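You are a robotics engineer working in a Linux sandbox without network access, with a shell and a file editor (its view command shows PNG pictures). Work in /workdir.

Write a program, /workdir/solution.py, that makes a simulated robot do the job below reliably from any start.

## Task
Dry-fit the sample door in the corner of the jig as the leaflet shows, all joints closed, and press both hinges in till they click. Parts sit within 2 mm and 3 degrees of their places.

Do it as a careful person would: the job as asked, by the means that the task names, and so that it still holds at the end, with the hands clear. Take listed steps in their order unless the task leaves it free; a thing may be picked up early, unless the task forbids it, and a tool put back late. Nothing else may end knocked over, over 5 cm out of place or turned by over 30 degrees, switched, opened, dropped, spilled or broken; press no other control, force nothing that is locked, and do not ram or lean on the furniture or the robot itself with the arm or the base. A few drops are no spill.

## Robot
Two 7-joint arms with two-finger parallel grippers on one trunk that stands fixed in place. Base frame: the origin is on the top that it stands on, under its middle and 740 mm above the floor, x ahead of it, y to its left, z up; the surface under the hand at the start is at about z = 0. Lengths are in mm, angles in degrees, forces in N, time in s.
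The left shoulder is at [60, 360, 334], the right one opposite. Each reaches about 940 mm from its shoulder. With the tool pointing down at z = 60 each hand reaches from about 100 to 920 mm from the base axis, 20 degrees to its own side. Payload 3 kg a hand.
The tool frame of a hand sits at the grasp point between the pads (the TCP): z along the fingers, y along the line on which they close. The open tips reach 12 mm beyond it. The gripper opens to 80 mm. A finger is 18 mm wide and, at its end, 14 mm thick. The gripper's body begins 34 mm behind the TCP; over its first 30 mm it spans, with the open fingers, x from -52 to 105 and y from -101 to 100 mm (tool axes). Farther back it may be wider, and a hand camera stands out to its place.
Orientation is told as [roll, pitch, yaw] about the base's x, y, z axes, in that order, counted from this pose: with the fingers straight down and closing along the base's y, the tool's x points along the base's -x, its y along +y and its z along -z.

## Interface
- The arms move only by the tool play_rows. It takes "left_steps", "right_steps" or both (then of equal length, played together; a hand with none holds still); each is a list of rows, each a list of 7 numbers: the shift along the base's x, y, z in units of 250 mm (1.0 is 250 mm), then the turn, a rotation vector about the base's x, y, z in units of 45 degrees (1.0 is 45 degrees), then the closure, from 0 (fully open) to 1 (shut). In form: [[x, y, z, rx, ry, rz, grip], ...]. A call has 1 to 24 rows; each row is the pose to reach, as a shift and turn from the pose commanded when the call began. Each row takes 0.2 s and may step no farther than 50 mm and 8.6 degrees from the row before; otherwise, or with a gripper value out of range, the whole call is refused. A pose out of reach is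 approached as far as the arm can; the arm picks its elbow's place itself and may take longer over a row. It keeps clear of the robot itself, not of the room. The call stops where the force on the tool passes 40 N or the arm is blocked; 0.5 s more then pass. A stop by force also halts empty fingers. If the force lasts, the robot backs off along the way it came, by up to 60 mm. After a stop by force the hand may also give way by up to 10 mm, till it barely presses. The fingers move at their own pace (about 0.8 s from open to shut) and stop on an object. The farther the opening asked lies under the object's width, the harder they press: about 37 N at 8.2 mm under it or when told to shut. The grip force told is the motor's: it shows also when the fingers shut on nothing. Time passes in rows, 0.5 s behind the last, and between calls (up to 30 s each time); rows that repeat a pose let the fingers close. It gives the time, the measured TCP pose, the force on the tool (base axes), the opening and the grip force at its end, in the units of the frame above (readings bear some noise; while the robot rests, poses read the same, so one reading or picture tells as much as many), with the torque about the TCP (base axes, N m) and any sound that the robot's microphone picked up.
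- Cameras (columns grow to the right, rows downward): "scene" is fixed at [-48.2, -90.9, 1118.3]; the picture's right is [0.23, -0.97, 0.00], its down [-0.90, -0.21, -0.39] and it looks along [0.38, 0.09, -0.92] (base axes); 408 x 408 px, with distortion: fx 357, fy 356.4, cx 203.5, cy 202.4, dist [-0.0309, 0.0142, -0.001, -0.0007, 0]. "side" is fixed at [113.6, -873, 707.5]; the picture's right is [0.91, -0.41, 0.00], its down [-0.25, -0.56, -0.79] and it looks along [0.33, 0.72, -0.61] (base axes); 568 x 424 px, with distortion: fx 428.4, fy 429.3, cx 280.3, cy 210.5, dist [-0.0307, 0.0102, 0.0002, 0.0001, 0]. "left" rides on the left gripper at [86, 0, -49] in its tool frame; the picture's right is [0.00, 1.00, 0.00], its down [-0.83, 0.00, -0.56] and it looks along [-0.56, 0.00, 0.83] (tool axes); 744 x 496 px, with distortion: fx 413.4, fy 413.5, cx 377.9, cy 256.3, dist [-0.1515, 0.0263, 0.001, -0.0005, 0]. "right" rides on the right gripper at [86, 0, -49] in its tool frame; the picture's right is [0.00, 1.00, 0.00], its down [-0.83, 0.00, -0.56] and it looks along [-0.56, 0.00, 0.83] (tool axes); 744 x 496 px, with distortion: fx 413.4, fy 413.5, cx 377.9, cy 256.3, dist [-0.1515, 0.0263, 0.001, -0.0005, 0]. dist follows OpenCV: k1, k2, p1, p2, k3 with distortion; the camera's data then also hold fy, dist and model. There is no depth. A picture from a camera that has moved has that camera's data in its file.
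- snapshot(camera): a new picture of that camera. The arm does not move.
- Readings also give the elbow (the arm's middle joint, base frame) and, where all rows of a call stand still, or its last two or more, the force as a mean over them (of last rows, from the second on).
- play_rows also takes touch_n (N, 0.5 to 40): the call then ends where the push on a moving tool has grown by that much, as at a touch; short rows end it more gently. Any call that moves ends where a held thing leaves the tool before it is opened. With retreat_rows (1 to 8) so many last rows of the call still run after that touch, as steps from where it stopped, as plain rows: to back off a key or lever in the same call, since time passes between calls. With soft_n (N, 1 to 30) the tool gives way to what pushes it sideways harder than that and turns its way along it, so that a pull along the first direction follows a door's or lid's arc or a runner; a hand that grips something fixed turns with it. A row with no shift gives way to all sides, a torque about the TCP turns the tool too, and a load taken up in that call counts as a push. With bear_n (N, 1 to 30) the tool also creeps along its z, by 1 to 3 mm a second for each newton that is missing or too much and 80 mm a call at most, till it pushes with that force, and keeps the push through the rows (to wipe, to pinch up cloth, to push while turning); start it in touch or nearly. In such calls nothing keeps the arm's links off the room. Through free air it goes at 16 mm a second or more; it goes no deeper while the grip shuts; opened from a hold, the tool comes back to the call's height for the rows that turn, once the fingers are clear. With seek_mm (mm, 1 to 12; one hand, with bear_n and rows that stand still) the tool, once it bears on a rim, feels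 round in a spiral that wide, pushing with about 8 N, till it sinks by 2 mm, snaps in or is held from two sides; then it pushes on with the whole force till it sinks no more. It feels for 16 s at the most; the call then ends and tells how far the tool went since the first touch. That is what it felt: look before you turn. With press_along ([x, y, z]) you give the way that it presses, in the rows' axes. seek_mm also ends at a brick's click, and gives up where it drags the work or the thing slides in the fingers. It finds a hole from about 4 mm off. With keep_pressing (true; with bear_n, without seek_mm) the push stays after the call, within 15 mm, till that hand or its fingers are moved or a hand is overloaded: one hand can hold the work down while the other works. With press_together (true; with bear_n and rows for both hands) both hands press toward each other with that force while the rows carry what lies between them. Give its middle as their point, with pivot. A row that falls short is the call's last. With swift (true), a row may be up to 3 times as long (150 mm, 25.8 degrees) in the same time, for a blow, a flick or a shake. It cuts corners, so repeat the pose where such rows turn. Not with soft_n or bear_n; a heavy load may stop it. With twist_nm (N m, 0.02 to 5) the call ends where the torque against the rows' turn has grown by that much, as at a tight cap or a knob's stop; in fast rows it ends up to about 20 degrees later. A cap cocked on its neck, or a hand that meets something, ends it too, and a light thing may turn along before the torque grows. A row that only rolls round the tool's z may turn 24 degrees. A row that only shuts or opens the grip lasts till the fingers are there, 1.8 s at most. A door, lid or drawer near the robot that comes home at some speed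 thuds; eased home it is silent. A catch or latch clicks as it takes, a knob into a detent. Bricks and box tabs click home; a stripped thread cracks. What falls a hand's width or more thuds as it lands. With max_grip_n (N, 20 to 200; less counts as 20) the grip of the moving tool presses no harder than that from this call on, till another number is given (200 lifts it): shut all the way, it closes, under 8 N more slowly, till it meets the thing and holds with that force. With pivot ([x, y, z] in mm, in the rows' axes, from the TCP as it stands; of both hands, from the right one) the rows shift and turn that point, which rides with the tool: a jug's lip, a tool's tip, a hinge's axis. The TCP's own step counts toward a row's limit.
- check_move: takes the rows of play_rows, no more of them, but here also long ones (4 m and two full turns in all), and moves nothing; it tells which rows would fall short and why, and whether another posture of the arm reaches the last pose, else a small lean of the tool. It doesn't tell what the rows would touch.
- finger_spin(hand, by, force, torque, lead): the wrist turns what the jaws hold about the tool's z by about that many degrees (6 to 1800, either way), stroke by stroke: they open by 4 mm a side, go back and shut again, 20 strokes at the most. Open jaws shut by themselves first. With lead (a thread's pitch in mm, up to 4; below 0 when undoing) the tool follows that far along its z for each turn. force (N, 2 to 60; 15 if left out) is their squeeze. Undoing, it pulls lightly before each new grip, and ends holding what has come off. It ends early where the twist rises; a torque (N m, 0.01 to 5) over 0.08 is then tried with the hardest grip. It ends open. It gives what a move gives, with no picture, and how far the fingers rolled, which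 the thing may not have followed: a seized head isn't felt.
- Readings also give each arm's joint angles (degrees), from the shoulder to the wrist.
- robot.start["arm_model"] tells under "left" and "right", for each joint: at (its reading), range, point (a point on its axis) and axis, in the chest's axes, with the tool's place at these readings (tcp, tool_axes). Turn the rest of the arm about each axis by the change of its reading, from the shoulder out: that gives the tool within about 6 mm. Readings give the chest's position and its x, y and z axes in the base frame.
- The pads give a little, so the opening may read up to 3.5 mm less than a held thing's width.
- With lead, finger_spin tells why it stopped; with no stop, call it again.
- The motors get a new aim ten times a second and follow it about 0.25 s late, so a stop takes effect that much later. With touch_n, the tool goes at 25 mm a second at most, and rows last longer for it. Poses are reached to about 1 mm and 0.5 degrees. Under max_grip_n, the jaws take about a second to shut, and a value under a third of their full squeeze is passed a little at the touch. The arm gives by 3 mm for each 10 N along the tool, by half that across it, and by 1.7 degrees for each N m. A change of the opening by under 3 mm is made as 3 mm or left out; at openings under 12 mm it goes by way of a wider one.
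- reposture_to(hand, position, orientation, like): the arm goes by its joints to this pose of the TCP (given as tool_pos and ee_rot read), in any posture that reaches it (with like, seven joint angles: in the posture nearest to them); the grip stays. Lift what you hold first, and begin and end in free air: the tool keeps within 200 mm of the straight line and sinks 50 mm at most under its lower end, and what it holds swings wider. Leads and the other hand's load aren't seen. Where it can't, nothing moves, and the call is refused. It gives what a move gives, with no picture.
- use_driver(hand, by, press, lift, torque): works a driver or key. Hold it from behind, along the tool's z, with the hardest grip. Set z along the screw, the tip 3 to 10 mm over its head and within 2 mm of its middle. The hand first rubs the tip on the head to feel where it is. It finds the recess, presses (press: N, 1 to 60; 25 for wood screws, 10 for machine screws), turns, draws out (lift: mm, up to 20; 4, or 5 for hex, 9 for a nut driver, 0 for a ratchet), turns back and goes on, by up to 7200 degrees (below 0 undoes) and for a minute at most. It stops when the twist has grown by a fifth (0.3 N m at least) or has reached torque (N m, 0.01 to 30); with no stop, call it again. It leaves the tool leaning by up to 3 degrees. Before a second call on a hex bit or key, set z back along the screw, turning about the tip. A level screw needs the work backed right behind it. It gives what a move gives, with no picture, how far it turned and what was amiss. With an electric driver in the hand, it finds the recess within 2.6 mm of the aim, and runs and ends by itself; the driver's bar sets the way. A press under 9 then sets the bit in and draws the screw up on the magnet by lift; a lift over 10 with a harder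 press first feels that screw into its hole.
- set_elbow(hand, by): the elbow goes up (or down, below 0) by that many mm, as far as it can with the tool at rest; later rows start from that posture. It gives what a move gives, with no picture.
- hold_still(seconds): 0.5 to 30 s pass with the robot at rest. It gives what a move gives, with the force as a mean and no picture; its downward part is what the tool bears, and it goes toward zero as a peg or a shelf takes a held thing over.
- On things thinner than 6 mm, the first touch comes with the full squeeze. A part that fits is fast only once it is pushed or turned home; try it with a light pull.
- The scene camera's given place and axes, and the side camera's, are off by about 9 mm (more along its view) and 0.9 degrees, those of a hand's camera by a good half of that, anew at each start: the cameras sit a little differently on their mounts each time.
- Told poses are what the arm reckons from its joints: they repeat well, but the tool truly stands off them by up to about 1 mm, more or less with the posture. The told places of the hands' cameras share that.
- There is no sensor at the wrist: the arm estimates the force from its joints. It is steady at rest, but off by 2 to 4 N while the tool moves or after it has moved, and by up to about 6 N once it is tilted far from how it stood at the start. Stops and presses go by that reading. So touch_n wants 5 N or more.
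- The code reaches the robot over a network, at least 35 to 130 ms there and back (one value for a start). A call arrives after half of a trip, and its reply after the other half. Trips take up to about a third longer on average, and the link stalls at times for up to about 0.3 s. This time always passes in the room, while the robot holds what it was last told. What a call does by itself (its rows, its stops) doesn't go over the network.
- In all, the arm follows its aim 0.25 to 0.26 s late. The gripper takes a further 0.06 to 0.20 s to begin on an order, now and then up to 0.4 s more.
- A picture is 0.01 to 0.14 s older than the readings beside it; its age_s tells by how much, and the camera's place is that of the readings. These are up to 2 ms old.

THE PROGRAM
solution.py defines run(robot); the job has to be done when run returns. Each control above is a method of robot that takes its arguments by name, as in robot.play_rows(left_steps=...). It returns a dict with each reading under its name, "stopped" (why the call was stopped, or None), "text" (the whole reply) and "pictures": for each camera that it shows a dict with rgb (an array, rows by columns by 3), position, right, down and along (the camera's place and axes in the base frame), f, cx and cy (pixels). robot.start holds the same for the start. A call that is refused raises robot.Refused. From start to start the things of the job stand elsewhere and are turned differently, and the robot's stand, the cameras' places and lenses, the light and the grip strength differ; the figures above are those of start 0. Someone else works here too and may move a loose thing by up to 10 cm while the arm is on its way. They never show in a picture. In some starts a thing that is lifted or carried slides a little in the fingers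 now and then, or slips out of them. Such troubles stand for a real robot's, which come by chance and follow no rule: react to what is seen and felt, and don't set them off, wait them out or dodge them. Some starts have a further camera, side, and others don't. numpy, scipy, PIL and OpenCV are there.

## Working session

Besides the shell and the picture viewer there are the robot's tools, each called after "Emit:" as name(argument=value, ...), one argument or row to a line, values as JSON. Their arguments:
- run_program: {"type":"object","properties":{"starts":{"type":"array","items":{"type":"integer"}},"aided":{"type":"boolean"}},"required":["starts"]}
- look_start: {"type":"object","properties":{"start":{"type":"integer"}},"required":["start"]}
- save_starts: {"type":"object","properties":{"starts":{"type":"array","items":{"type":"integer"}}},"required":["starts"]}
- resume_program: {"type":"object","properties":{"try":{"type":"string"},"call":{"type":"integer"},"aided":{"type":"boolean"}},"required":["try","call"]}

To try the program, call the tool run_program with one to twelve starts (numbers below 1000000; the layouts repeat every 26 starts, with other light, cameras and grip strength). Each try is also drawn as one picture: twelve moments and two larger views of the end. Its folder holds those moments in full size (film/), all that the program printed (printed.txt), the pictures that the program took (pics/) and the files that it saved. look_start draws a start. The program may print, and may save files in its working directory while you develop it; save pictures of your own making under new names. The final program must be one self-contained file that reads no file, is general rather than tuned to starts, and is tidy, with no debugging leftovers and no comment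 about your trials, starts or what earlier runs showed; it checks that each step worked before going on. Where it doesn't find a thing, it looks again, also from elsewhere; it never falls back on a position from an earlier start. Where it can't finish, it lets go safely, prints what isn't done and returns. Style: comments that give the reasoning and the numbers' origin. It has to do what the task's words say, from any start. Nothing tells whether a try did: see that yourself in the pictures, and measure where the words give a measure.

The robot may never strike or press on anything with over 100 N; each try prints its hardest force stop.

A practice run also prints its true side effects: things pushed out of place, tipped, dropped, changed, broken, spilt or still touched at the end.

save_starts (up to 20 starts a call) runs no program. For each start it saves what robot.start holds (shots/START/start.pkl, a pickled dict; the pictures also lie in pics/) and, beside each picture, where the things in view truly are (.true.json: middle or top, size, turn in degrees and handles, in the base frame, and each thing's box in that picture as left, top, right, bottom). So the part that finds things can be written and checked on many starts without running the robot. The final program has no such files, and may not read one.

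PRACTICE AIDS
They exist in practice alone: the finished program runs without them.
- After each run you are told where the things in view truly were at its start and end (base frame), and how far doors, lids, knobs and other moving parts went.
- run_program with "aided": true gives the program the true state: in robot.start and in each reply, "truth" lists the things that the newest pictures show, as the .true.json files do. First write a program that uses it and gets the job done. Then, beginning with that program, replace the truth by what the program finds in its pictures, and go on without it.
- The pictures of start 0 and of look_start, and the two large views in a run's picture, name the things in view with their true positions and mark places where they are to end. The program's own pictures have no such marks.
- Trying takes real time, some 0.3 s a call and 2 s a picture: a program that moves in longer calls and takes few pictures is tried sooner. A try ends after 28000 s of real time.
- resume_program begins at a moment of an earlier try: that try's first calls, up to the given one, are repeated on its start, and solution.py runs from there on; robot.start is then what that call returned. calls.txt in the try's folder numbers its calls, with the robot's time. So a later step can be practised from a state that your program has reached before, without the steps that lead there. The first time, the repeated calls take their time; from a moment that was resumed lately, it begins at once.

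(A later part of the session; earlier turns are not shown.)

View /tmp/m0.png

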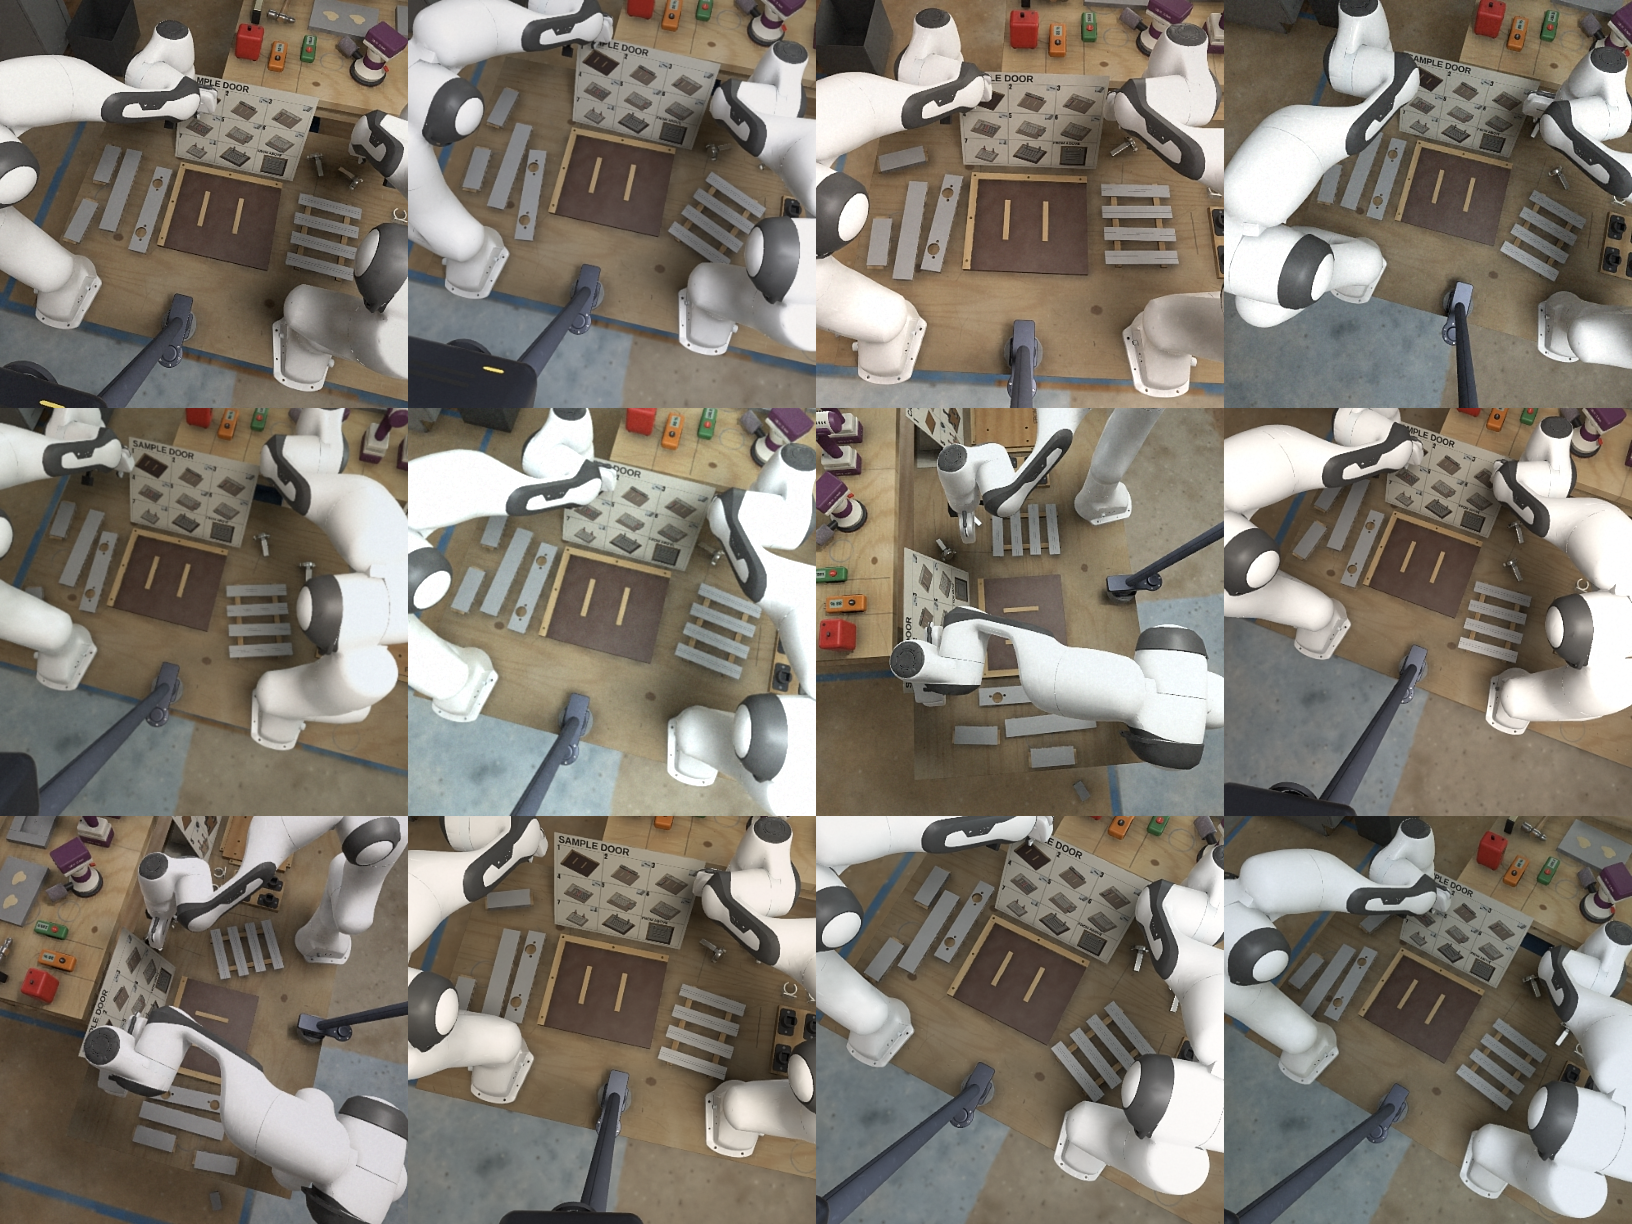

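View /tmp/m12.png

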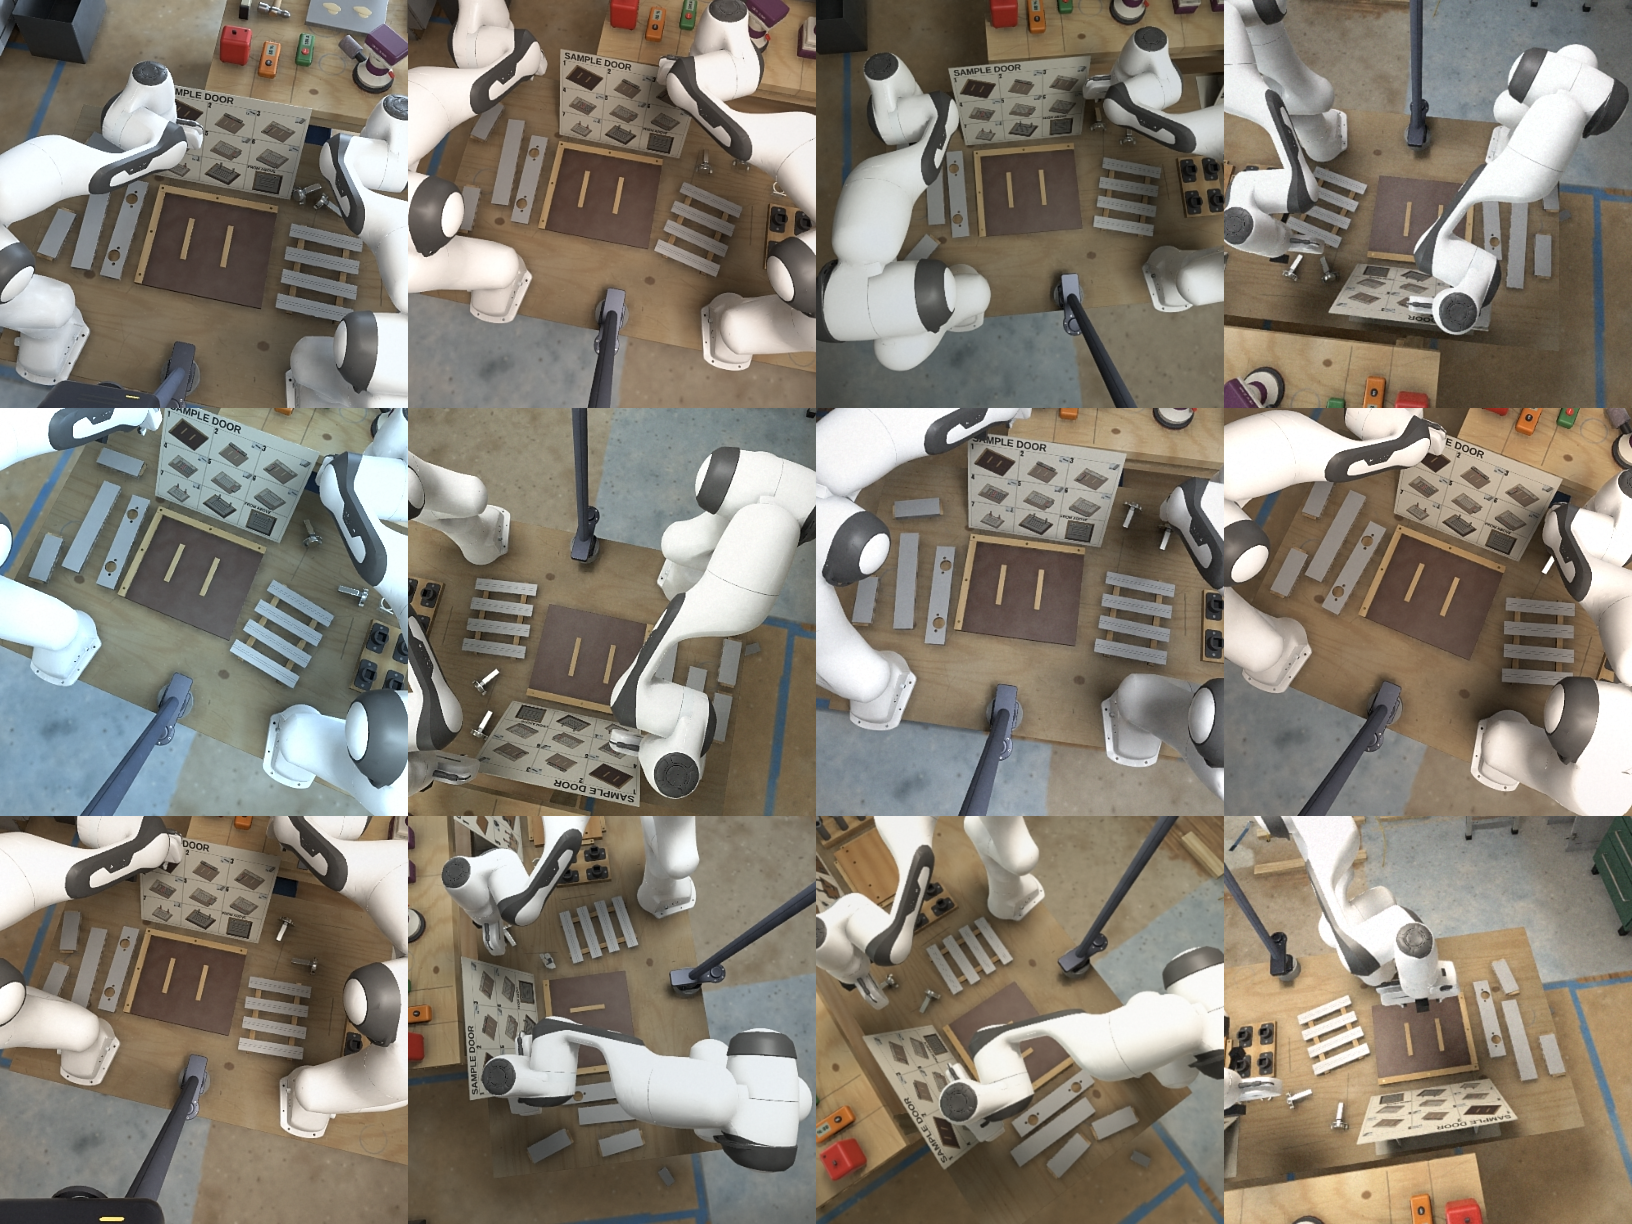

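Emit:
look_start(
  start=23,
)

```text
time: 0.0
left_tool_pos: [372.8, 510.3, 347.4]
left_ee_rot: [0.0, 0.0, 0.1]
left_ft_force: [0.0, 0.0, 0.0]
left_moment: [0.0, 0.0, 0.0]
left_finger_gap: 80.0
left_gripper_force: 0.2
left_joint angles: [-28.2, -37.2, 2.3, 151.2, 1.5, 65.9, -26.9]
left_elbow: [-48.8, 297.9, 636.1]
right_tool_pos: [558.9, 52.6, 335.3]
right_ee_rot: [0.0, 0.0, 0.1]
right_ft_force: [0.0, 0.0, 0.0]
right_moment: [0.0, 0.0, 0.0]
right_finger_gap: 80.0
right_gripper_force: 0.0
right_joint angles: [35.9, 17.3, 4.2, 95.0, -1.3, 67.7, 40.4]
right_elbow: [196.0, -253.9, 610.9]
chest position: [0.1, -0.1, 333.9]
chest axes: [[1.0, 0.0004, 0.0], [-0.0004, 1.0, 0.0], [0.0, 0.0, 1.0]]
pictures: runs/003_start23/pics/000_scene.png, runs/003_start23/pics/000_right.png, runs/003_start23/pics/000_left.png, runs/003_start23/pics/000_side.png
```

```bash
mkdir -p /workdir/dev && cd /workdir && cat > dev/explib.py <<'E'
import numpy as np, cv2, pickle, math
from scipy.spatial.transform import Rotation as Rot
R0=np.diag([-1.,1,-1])
def rpy(r=0,p=0,y=0): return Rot.from_euler('xyz',[r,p,y],degrees=True).as_matrix()@R0
class Arm:
    def __init__(s,robot,name):
        s.r=robot;s.n=name;st=robot.start
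        s.p=np.array(st[name+'_tool_pos'],float);s.R=rpy(*st[name+'_ee_rot']);s.g=1-st[name+'_finger_gap']/80;s.g=min(1,max(0,s.g));s.last=st
    def go(s,p=None,R=None,g=None,step=45,rstep=8,hold=0,**kw):
        p=s.p if p is None else np.array(p,float);R=s.R if R is None else R
        if g is not None: s.g=g
        d=p-s.p;rv=Rot.from_matrix(R@s.R.T).as_rotvec(degrees=True)
        n=max(1,int(math.ceil(max(np.linalg.norm(d)/step,np.linalg.norm(rv)/rstep))))
        done=0
        while done<n:
            m=min(24-hold,n-done)
            rows=[[*(d*(i+1)/n/250),*(rv*(i+1)/n/45),s.g] for i in range(m)]
            if done+m==n: rows+= [rows[-1]]*hold
            o=s.r.play_rows(**{s.n+'_steps':[[float(x) for x in r] for r in rows]},**kw)
            s.last=o
            s.p=s.p+d*m/n;s.R=Rot.from_rotvec(rv*m/n,degrees=True).as_matrix()@s.R
            done+=m
            if o['stopped']:
                print('STOP',o['stopped']);s.p=np.array(o[s.n+'_tool_pos'],float);s.R=rpy(*o[s.n+'_ee_rot']);break
        return o
    def show(s,tag=''):
        o=s.last;n=s.n
        print(tag,'cmd',s.p.round(1),'pos',o[n+'_tool_pos'],'rot',o[n+'_ee_rot'],'F',o[n+'_ft_force'],'M',o[n+'_moment'],'gap',o[n+'_finger_gap'],o[n+'_gripper_force'],'J',o[n+'_joint angles'])
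    def snap(s,name):
        o=s.r.snapshot(camera=s.n);pic=o['pictures'][s.n]
        pickle.dump((pic,{k:v for k,v in o.items() if k!='pictures'}),open(name+'.pkl','wb'))
        cv2.imwrite(name+'.png',pic['rgb'][...,::-1])
        return pic
    def look(s,target,dist,tilt,yaw,name):
        "camera looks at target; tilt = view angle off vertical, toward heading yaw"
        R=rpy(0,34-tilt,yaw)
        al=R@np.array([-0.562,0,0.827]);c=np.array(target)-al*dist
        s.go(c-R@np.array([86,0,-49.]),R);s.show(name)
        return s.snap(name)
E
cat > /tmp/main.py <<'E'
def run(robot):
    L=Arm(robot,'left');R=Arm(robot,'right')
    o=L.go([400,400,300]);print(o['text']);print(list(o),list(o['pictures']))
    R.go([380,-445,260]);R.go([380,-50,260])
    for i,(y,z) in enumerate([(-50,140)]):
        R.look([620,y,z],330,55,0,'leaf')
    for j,(x,z) in enumerate([(660,200),(615,125),(570,50)]):
        for i,y in enumerate([90,-50,-190]):
            R.look([x,y,z],175,52,0,f'leaf{j}{i}')
    R.go([380,-190,260])
    R.look([370,-50,0],350,15,0,'jig')
    R.look([370,-380,0],300,15,0,'slats')
    R.look([601,-446,10],170,34,0,'h1')
    R.look([623,-334,10],170,34,0,'h2')
    L.look([340,280,0],330,15,0,'parts')
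    L.look([335,184,10],200,34,0,'stile')
    L.look([240,395,10],170,50,0,'rail')
E
cat dev/explib.py /tmp/main.py > solution.py
```

```text
(no output)
```

Emit:
run_program(
  starts=[0],
  aided=true,
)

```text
start 0: the program ran to its end; ended at 43 s after 38 calls; force stops 0; side effects: none; picture: runs/004_start0/film.png
truly, at the start (base frame, mm): bored stile middle [335.0, 184.0, 10.0], turned -1.0 degrees; door rail middle [240.0, 395.0, 10.0], turned -6.0 degrees; door rail middle [460.0, 382.0, 10.0], turned 0.0 degrees; plain stile middle [380.0, 303.0, 10.0], turned 0.0 degrees; beaded slat middle [265.0, -380.0, 15.0], turned -92.0 degrees; beaded slat middle [335.0, -385.0, 15.0], turned -93.0 degrees; beaded slat middle [405.0, -386.0, 15.0], turned -92.0 degrees; beaded slat middle [475.0, -391.0, 15.0], turned -93.0 degrees; cup hinge middle [623.0, -334.0, 9.0], turned -67.0 degrees; cup hinge middle [601.0, -446.0, 9.0], turned 142.0 degrees; leaflet middle [642.0, -49.0, 133.0], turned -90.0 degrees; slat rest middle [370.0, -384.0, 6.0], turned -93.0 degrees; toe kick clip middle [495.0, -621.0, 14.0], turned -96.0 degrees; leg mount middle [387.0, -622.0, 28.0], turned 0.0 degrees; toe kick clip middle [496.0, -702.0, 14.0], turned -82.0 degrees; leg mount middle [387.0, -702.0, 28.0], turned 0.0 degrees
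truly, at the end (base frame, mm): bored stile middle [335.0, 184.0, 10.0], turned -1.0 degrees; door rail middle [240.0, 395.0, 10.0], turned -6.0 degrees; door rail middle [460.0, 382.0, 10.0], turned 0.0 degrees; plain stile middle [380.0, 303.0, 10.0], turned 0.0 degrees; beaded slat middle [265.0, -380.0, 15.0], turned -92.0 degrees; beaded slat middle [335.0, -385.0, 15.0], turned -93.0 degrees; beaded slat middle [405.0, -386.0, 15.0], turned -92.0 degrees; beaded slat middle [475.0, -391.0, 15.0], turned -93.0 degrees; cup hinge middle [623.0, -334.0, 9.0], turned -67.0 degrees; cup hinge middle [601.0, -446.0, 9.0], turned 142.0 degrees; slat rest middle [370.0, -384.0, 6.0], turned -93.0 degrees; leaflet middle [647.0, -38.0, 133.0], turned -89.0 degrees; toe kick clip middle [495.0, -621.0, 14.0], turned -96.0 degrees; sander pad middle [930.0, -430.0, 166.0], turned to -0.0 degrees (shut 0.0, open 360.0); palm sander switch middle [899.0, -467.0, 223.0], turned to -0.0 degrees (shut 0.0, open 50.0); palm sander middle [958.0, -397.0, 221.0], turned -130.0 degrees
truly, parts that move: line laser switch turns from 0 (shut) to 50 (open) degrees: -0 at the start, -0 to -0 on the way, -0 at the end; moisture meter power button slides from 0 (shut) to 3 (open) mm: -0 at the start, -0 to -0 on the way, -0 at the end; laser measure read button slides from 0 (shut) to 3 (open) mm: -0 at the start, -0 to -0 on the way, -0 at the end; palm sander switch turns from 0 (shut) to 50 (open) degrees: -0 at the start, -0 to -0 on the way, -0 at the end; sander pad turns from 0 (shut) to 360 (open) degrees: -0 at the start, -0 to -0 on the way, -0 at the end
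287.2] pos [618.0, -190.7, 286.9] rot [0.2, -18.2, 0.1] F [-0.4, -1.8, 0.9] M [0.16, 0.22, 0.09] gap 80.0 0.0 J [-23.0, 2.6, 40.6, 128.8, -12.8, 32.4, 26.9]
leaf10 cmd [573.7  90.  212.2] pos [573.8, 88.6, 213.0] rot [0.0, -18.2, 0.1] F [0.1, -1.9, 2.1] M [0.13, 0.1, -0.19] gap 80.0 0.0 J [9.3, 30.9, 37.9, 104.1, -45.1, 45.1, 71.9]
leaf11 cmd [573.7 -50.  212.2] pos [573.4, -50.2, 212.0] rot [0.0, -18.2, 0.1] F [0.8, -0.4, 1.2] M [-0.07, 0.06, -0.17] gap 80.0 0.0 J [-8.6, 16.6, 40.9, 124.8, -39.1, 32.1, 61.2]
leaf12 cmd [ 573.7 -190.   212.2] pos [573.5, -190.8, 211.9] rot [0.2, -18.2, 0.1] F [1.4, -0.5, 0.9] M [-0.04, 0.29, -0.06] gap 80.0 0.0 J [-23.4, 4.9, 40.7, 139.4, -23.3, 20.9, 37.2]
leaf20 cmd [528.7  90.  137.2] pos [528.8, 91.3, 136.4] rot [-0.2, -18.1, 0.0] F [0.0, -1.3, 1.1] M [0.06, 0.06, 0.06] gap 80.0 0.0 J [12.4, 34.3, 35.2, 110.5, -54.4, 38.8, 83.6]
leaf21 cmd [528.7 -50.  137.2] pos [529.0, -49.4, 137.4] rot [0.2, -18.2, 0.1] F [-0.3, -0.8, 0.8] M [-0.05, 0.22, -0.14] gap 80.0 0.2 J [-3.2, 21.1, 35.0, 130.7, -55.1, 24.9, 77.5]
leaf22 cmd [ 528.7 -190.   137.2] pos [529.2, -190.6, 137.6] rot [0.2, -18.2, 0.1] F [-0.8, 0.3, 1.6] M [-0.21, 0.02, 0.01] gap 80.0 0.0 J [-16.9, 11.5, 31.2, 144.3, -51.7, 12.4, 62.2]
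jig cmd [343.6 -50.  263.4] pos [343.6, -50.0, 263.8] rot [-0.2, 19.1, 0.0] F [-0.1, -2.1, -0.5] M [0.11, -0.09, -0.32] gap 80.0 0.1 J [12.2, -10.0, 29.6, 137.1, 18.5, 67.7, 31.3]
slats cmd [ 356.7 -380.   215.1] pos [356.1, -380.0, 214.8] rot [0.2, 19.2, 0.1] F [0.1, -0.3, 1.5] M [-0.06, 0.28, -0.23] gap 80.0 0.1 J [-7.2, -22.6, 4.0, 158.4, 0.5, 63.3, -4.1]
h1 cmd [ 591.5 -446.   101.6] pos [591.2, -446.4, 101.7] rot [0.1, 0.2, 0.2] F [0.7, -0.5, 0.4] M [-0.12, 0.14, -0.13] gap 80.0 0.1 J [-10.6, 20.5, 1.3, 129.6, -0.8, 30.0, -8.9]
h2 cmd [ 613.5 -334.   101.6] pos [612.8, -335.3, 101.2] rot [0.2, 0.2, 0.3] F [-0.2, -0.9, 0.6] M [0.05, 0.07, -0.26] gap 80.0 0.0 J [-1.1, 22.5, 3.5, 126.4, -2.3, 31.3, 3.8]
parts cmd [318.9 280.  244.1] pos [319.3, 279.4, 244.7] rot [0.0, 18.9, -0.1] F [0.4, 1.2, -1.5] M [-0.27, 0.19, -0.13] gap 80.0 0.1 J [14.3, -32.0, 0.1, 161.0, 4.9, 69.4, 11.8]
stile cmd [308.6 184.  126.4] pos [308.8, 183.6, 126.5] rot [-0.2, 0.0, 0.1] F [-0.8, 0.9, -0.8] M [-0.12, -0.08, -0.15] gap 80.0 0.0 J [23.2, -15.2, 15.6, 173.1, 11.5, 21.8, 27.8]
rail cmd [205.6 395.   95.4] pos [290.4, 221.4, 121.2] rot [0.2, -2.8, 0.1] F [0.4, -0.4, -1.2] M [0.02, 0.02, -0.15] gap 80.0 0.1 J [-23.9, -64.0, 85.5, 173.6, 83.2, 62.0, -17.1]
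```

```bash
cd /workdir/runs/004_start0; ls . pics film; head -c 2500 printed.txt; cat calls.txt | head -8 | cut -c1-300
```

```text
.:
calls.txt
film
film.png
h1.pkl
h1.png
h2.pkl
h2.png
jig.pkl
jig.png
leaf.pkl
leaf.png
leaf00.pkl
leaf00.png
leaf01.pkl
leaf01.png
leaf02.pkl
leaf02.png
leaf10.pkl
leaf10.png
leaf11.pkl
leaf11.png
leaf12.pkl
leaf12.png
leaf20.pkl
leaf20.png
leaf21.pkl
leaf21.png
leaf22.pkl
leaf22.png
parts.pkl
parts.png
pics
printed.txt
rail.pkl
rail.png
slats.pkl
slats.png
solution.py
stile.pkl
stile.png

film:
00_0s.png
01_7s.png
02_7s.png
03_13s.png
04_19s.png
05_24s.png
06_24s.png
07_29s.png
08_34s.png
09_40s.png
10_40s.png
11_43s.png

pics:
000_left.json
000_left.png
000_right.json
000_right.png
000_scene.json
000_scene.png
000_side.json
000_side.png
006_right.json
006_right.png
008_right.json
008_right.png
010_right.json
010_right.png
013_right.json
013_right.png
015_right.json
015_right.png
018_right.json
018_right.png
020_right.json
020_right.png
022_right.json
022_right.png
025_right.json
025_right.png
027_right.json
027_right.png
031_right.json
031_right.png
033_right.json
033_right.png
036_right.json
036_right.png
038_right.json
038_right.png
040_left.json
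040_left.png
043_left.json
043_left.png
045_left.json
045_left.png
time: 2.8
left_tool_pos: [400.7, 400.0, 299.8]
left_ee_rot: [0.0, 0.1, 0.0]
left_ft_force: [-0.2, -1.0, -0.8]
left_moment: [0.16, -0.02, -0.12]
left_finger_gap: 80.0
left_gripper_force: 0.0
left_joint angles: [4.2, -35.7, -10.7, 156.9, -7.3, 58.6, -0.7]
left_elbow: [-57.0, 384.2, 638.1]
right_tool_pos: [516.2, -445.9, 259.5]
right_ee_rot: [0.0, 0.0, 0.0]
right_ft_force: [0.2, -0.2, 0.2]
right_moment: [-0.04, 0.01, -0.04]
right_finger_gap: 80.0
right_gripper_force: 0.1
right_joint angles: [-10.7, -8.7, 0.1, 140.1, 0.0, 48.6, -10.7]
right_elbow: [93.1, -365.9, 659.1]
left joints allow a turn about the tool's z of: [250.0, -180.0]
chest position: [-0.2, -0.1, 333.9]
chest axes: [[1.0, 0.0, 0.0], [0.0, 1.0, 0.0], [0.0, 0.0, 1.0]]
['stopped', 'text', 'time', 'left_tool_pos', 'left_ee_rot', 'left_ft_force', 'left_moment', 'left_finger_gap', 'left_gripper_force', 'left_joint angles', 'left_elbow', 'right_tool_pos', 'right_ee_rot', 'right_ft_force', 'right_moment', 'right_finger_gap', 'right_gripper_force', 'right_joint angles', 'right_elbow', "left joints allow a turn about the tool's z of", 'chest position', 'chest axes', 'truth', 'pictures'] []
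leaf cmd [446.9 -50.  313.4] pos [447.2, -49.8, 313.9] rot [-0.1, -20.8, 0.1] F [-1.1, -0.9, 0.6] M [0.12, 0.06, -0.02] gap 80.0 0.1 J [2.6, -18.0, 38.4, 142.5, -4.2, 36.0, 44.1]
leaf00 cmd [618.7  90.  287.2] pos [619.2, 89.5, 287.4] rot [-0.2, -17.9, 0.1] F [0.1, -0.4, 1.5] M [-0.16, -0.12, -0.12] gap 80.0 0.1 J [8.8, 31.1, 39.3, 92.6, -39.1, 54.6, 62.6]
leaf01 cmd [618.7 -50.  287.2] pos [618.2, -50.5, 287.9] rot [0.2, -18.3, 0.1] F [0.7, -0.4, 0.9] M [-0.01, 0.33, 0.01] gap 80.0 0.1 J [-10.4, 15.1, 42.8, 114.9, -29.6, 41.3, 50.2]
leaf02 cmd [ 618.7 -190.   287.2] pos [618.0, -190.7, 286.9] rot [0.2, -18.2, 0.1] F [-0.4, -1.8, 0.9] M [0.16, 0.22, 0.09] gap 80.0 0.0 J [-23.0, 2.6, 40.6, 128.8, -12.8, 32.4, 26.9]
leaf10 cmd [573.7  90.  212.2] pos [573.8, 88.6, 213.0] rot [0.0, -18.2, 0.1] F [0.1, -1.9, 2.1] M [0.13, 0.1, -0.19] gap 80.0 0.0 J [9.3, 30.9, 37.9, 104.1, -45.1, 45.1, 71.9]
leaf11 cmd [573.7 -50.  212.2] pos [573.4, -50.2, 212.0] rot [0.0, -18.2, 0.1] F [0.8, -0.4, 1.2] M [-0.07, 0.06, -0.17] gap 80.0 0.0 J [-8.6, 16.6, 40.9, 124.8, -39.1, 32.1, 61.2]
leaf12 cmd [ 573.7 -190.   212.2] pos [573.5, -190.8, 211.9] rot [0.2, -18.2, 0.1] F [1.4, -0.5, 0.9] M [-0.04, 0.29, -0.06] gap 80.0 0.0 J [-23.4, 4.9, 40.7, 139.4, -23.3, 20.9, 37.2]
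leaf20 cmd [528.7  90.  137.2] pos [528.8, 91.3, 136.4] rot [-0.2, -18.1, 01 2.8 s play_rows
2 4.4 s play_rows
3 6.8 s play_rows
4 8.0 s play_rows
5 8.2 s snapshot
6 9.8 s play_rows
7 9.9 s snapshot
8 11.6 s play_rows
```

View /workdir/runs/004_start0/film.png

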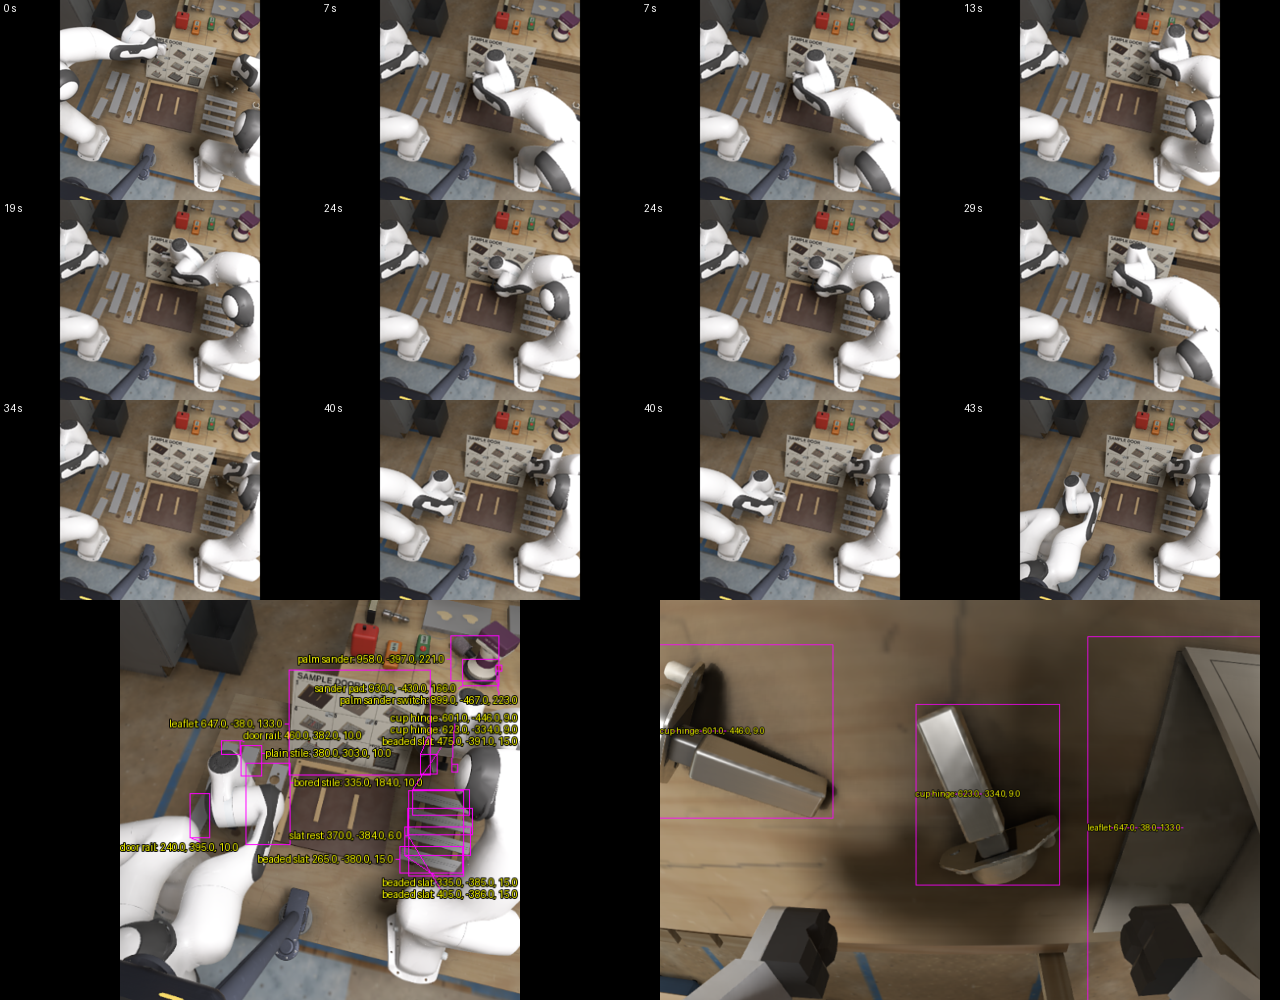

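```bash
cd /workdir/runs/004_start0; python3 -c "
import cv2,numpy as np
r=lambda n:cv2.imread(n+'.png')[::-1,::-1]
cv2.imwrite('/tmp/l.png',cv2.resize(r('leaf'),None,fx=2,fy=2,interpolation=cv2.INTER_CUBIC))
for j in range(3):
  cv2.imwrite(f'/tmp/l{j}.png',np.hstack([cv2.resize(r(f'leaf{j}{i}')[100:400,190:560],None,fx=1.7,fy=1.7,interpolation=cv2.INTER_CUBIC) for i in range(3)]))
cv2.imwrite('/tmp/la.png',np.vstack([cv2.imread(f'/tmp/l{j}.png') for j in range(3)]))
"
```

```text
(no output)
```

View /tmp/la.png

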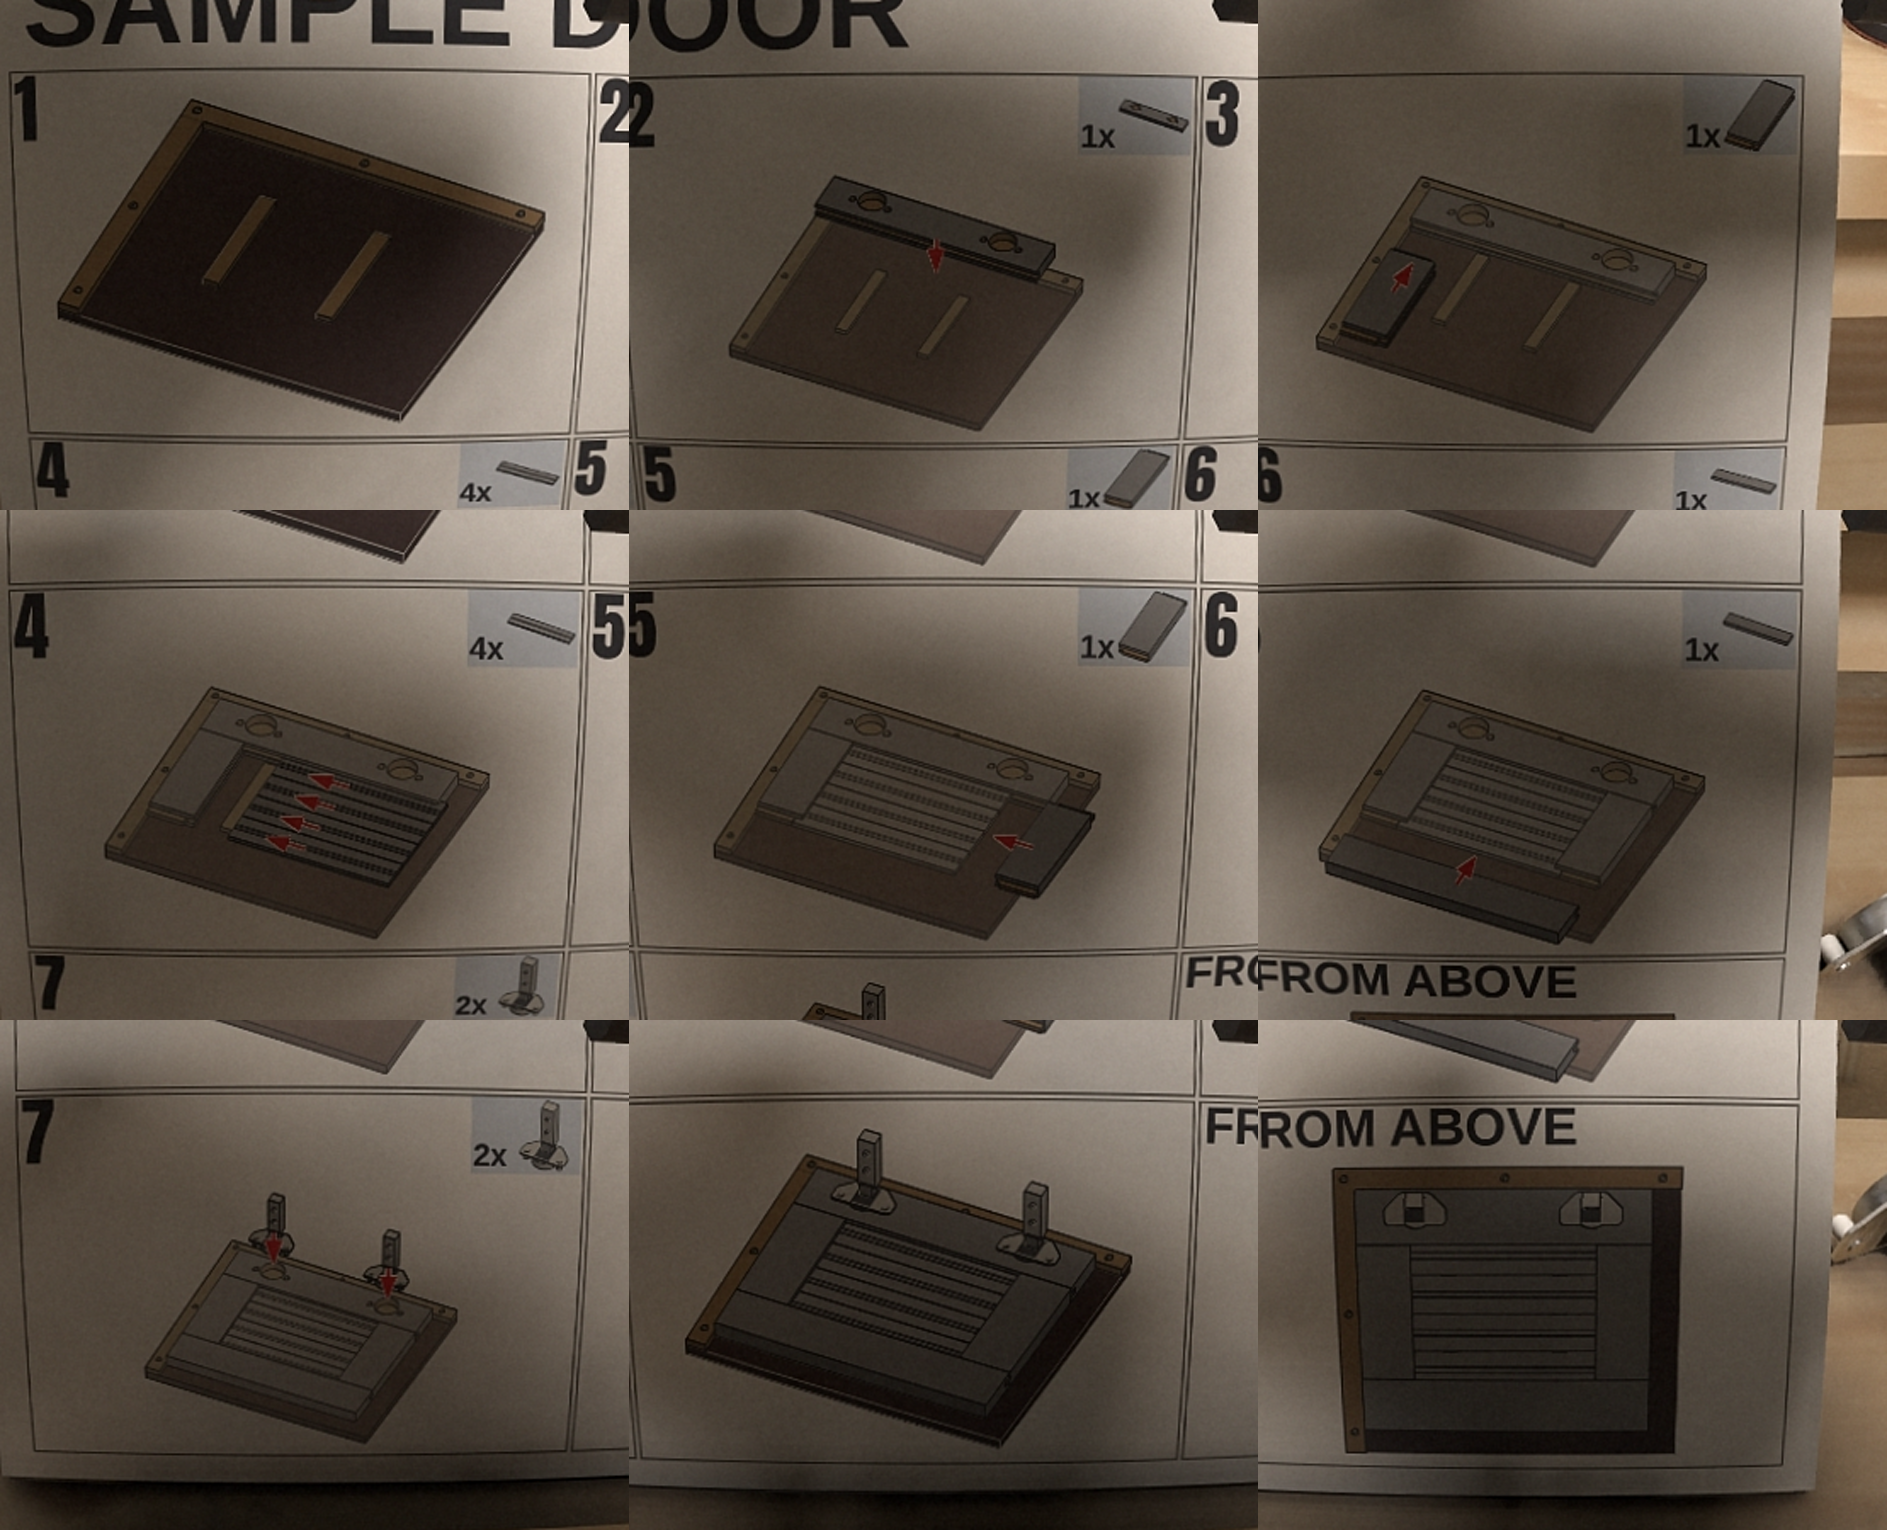

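```bash
cd /workdir/runs/004_start0; python3 -c "
import cv2,numpy as np
r=lambda n:cv2.resize(cv2.imread(n+'.png')[::-1,::-1],None,fx=1.3,fy=1.3,interpolation=cv2.INTER_CUBIC)
cv2.imwrite('/tmp/l.png',np.vstack([np.hstack([r('jig'),r('slats')]),np.hstack([r('parts'),r('stile')])]))
r=lambda n:cv2.resize(cv2.imread(n+'.png')[::-1,::-1][100:400,190:560],None,fx=2.5,fy=2.5,interpolation=cv2.INTER_CUBIC)
cv2.imwrite('/tmp/l2.png',np.hstack([r('h1'),r('h2')]))
"
```

```text
(no output)
```

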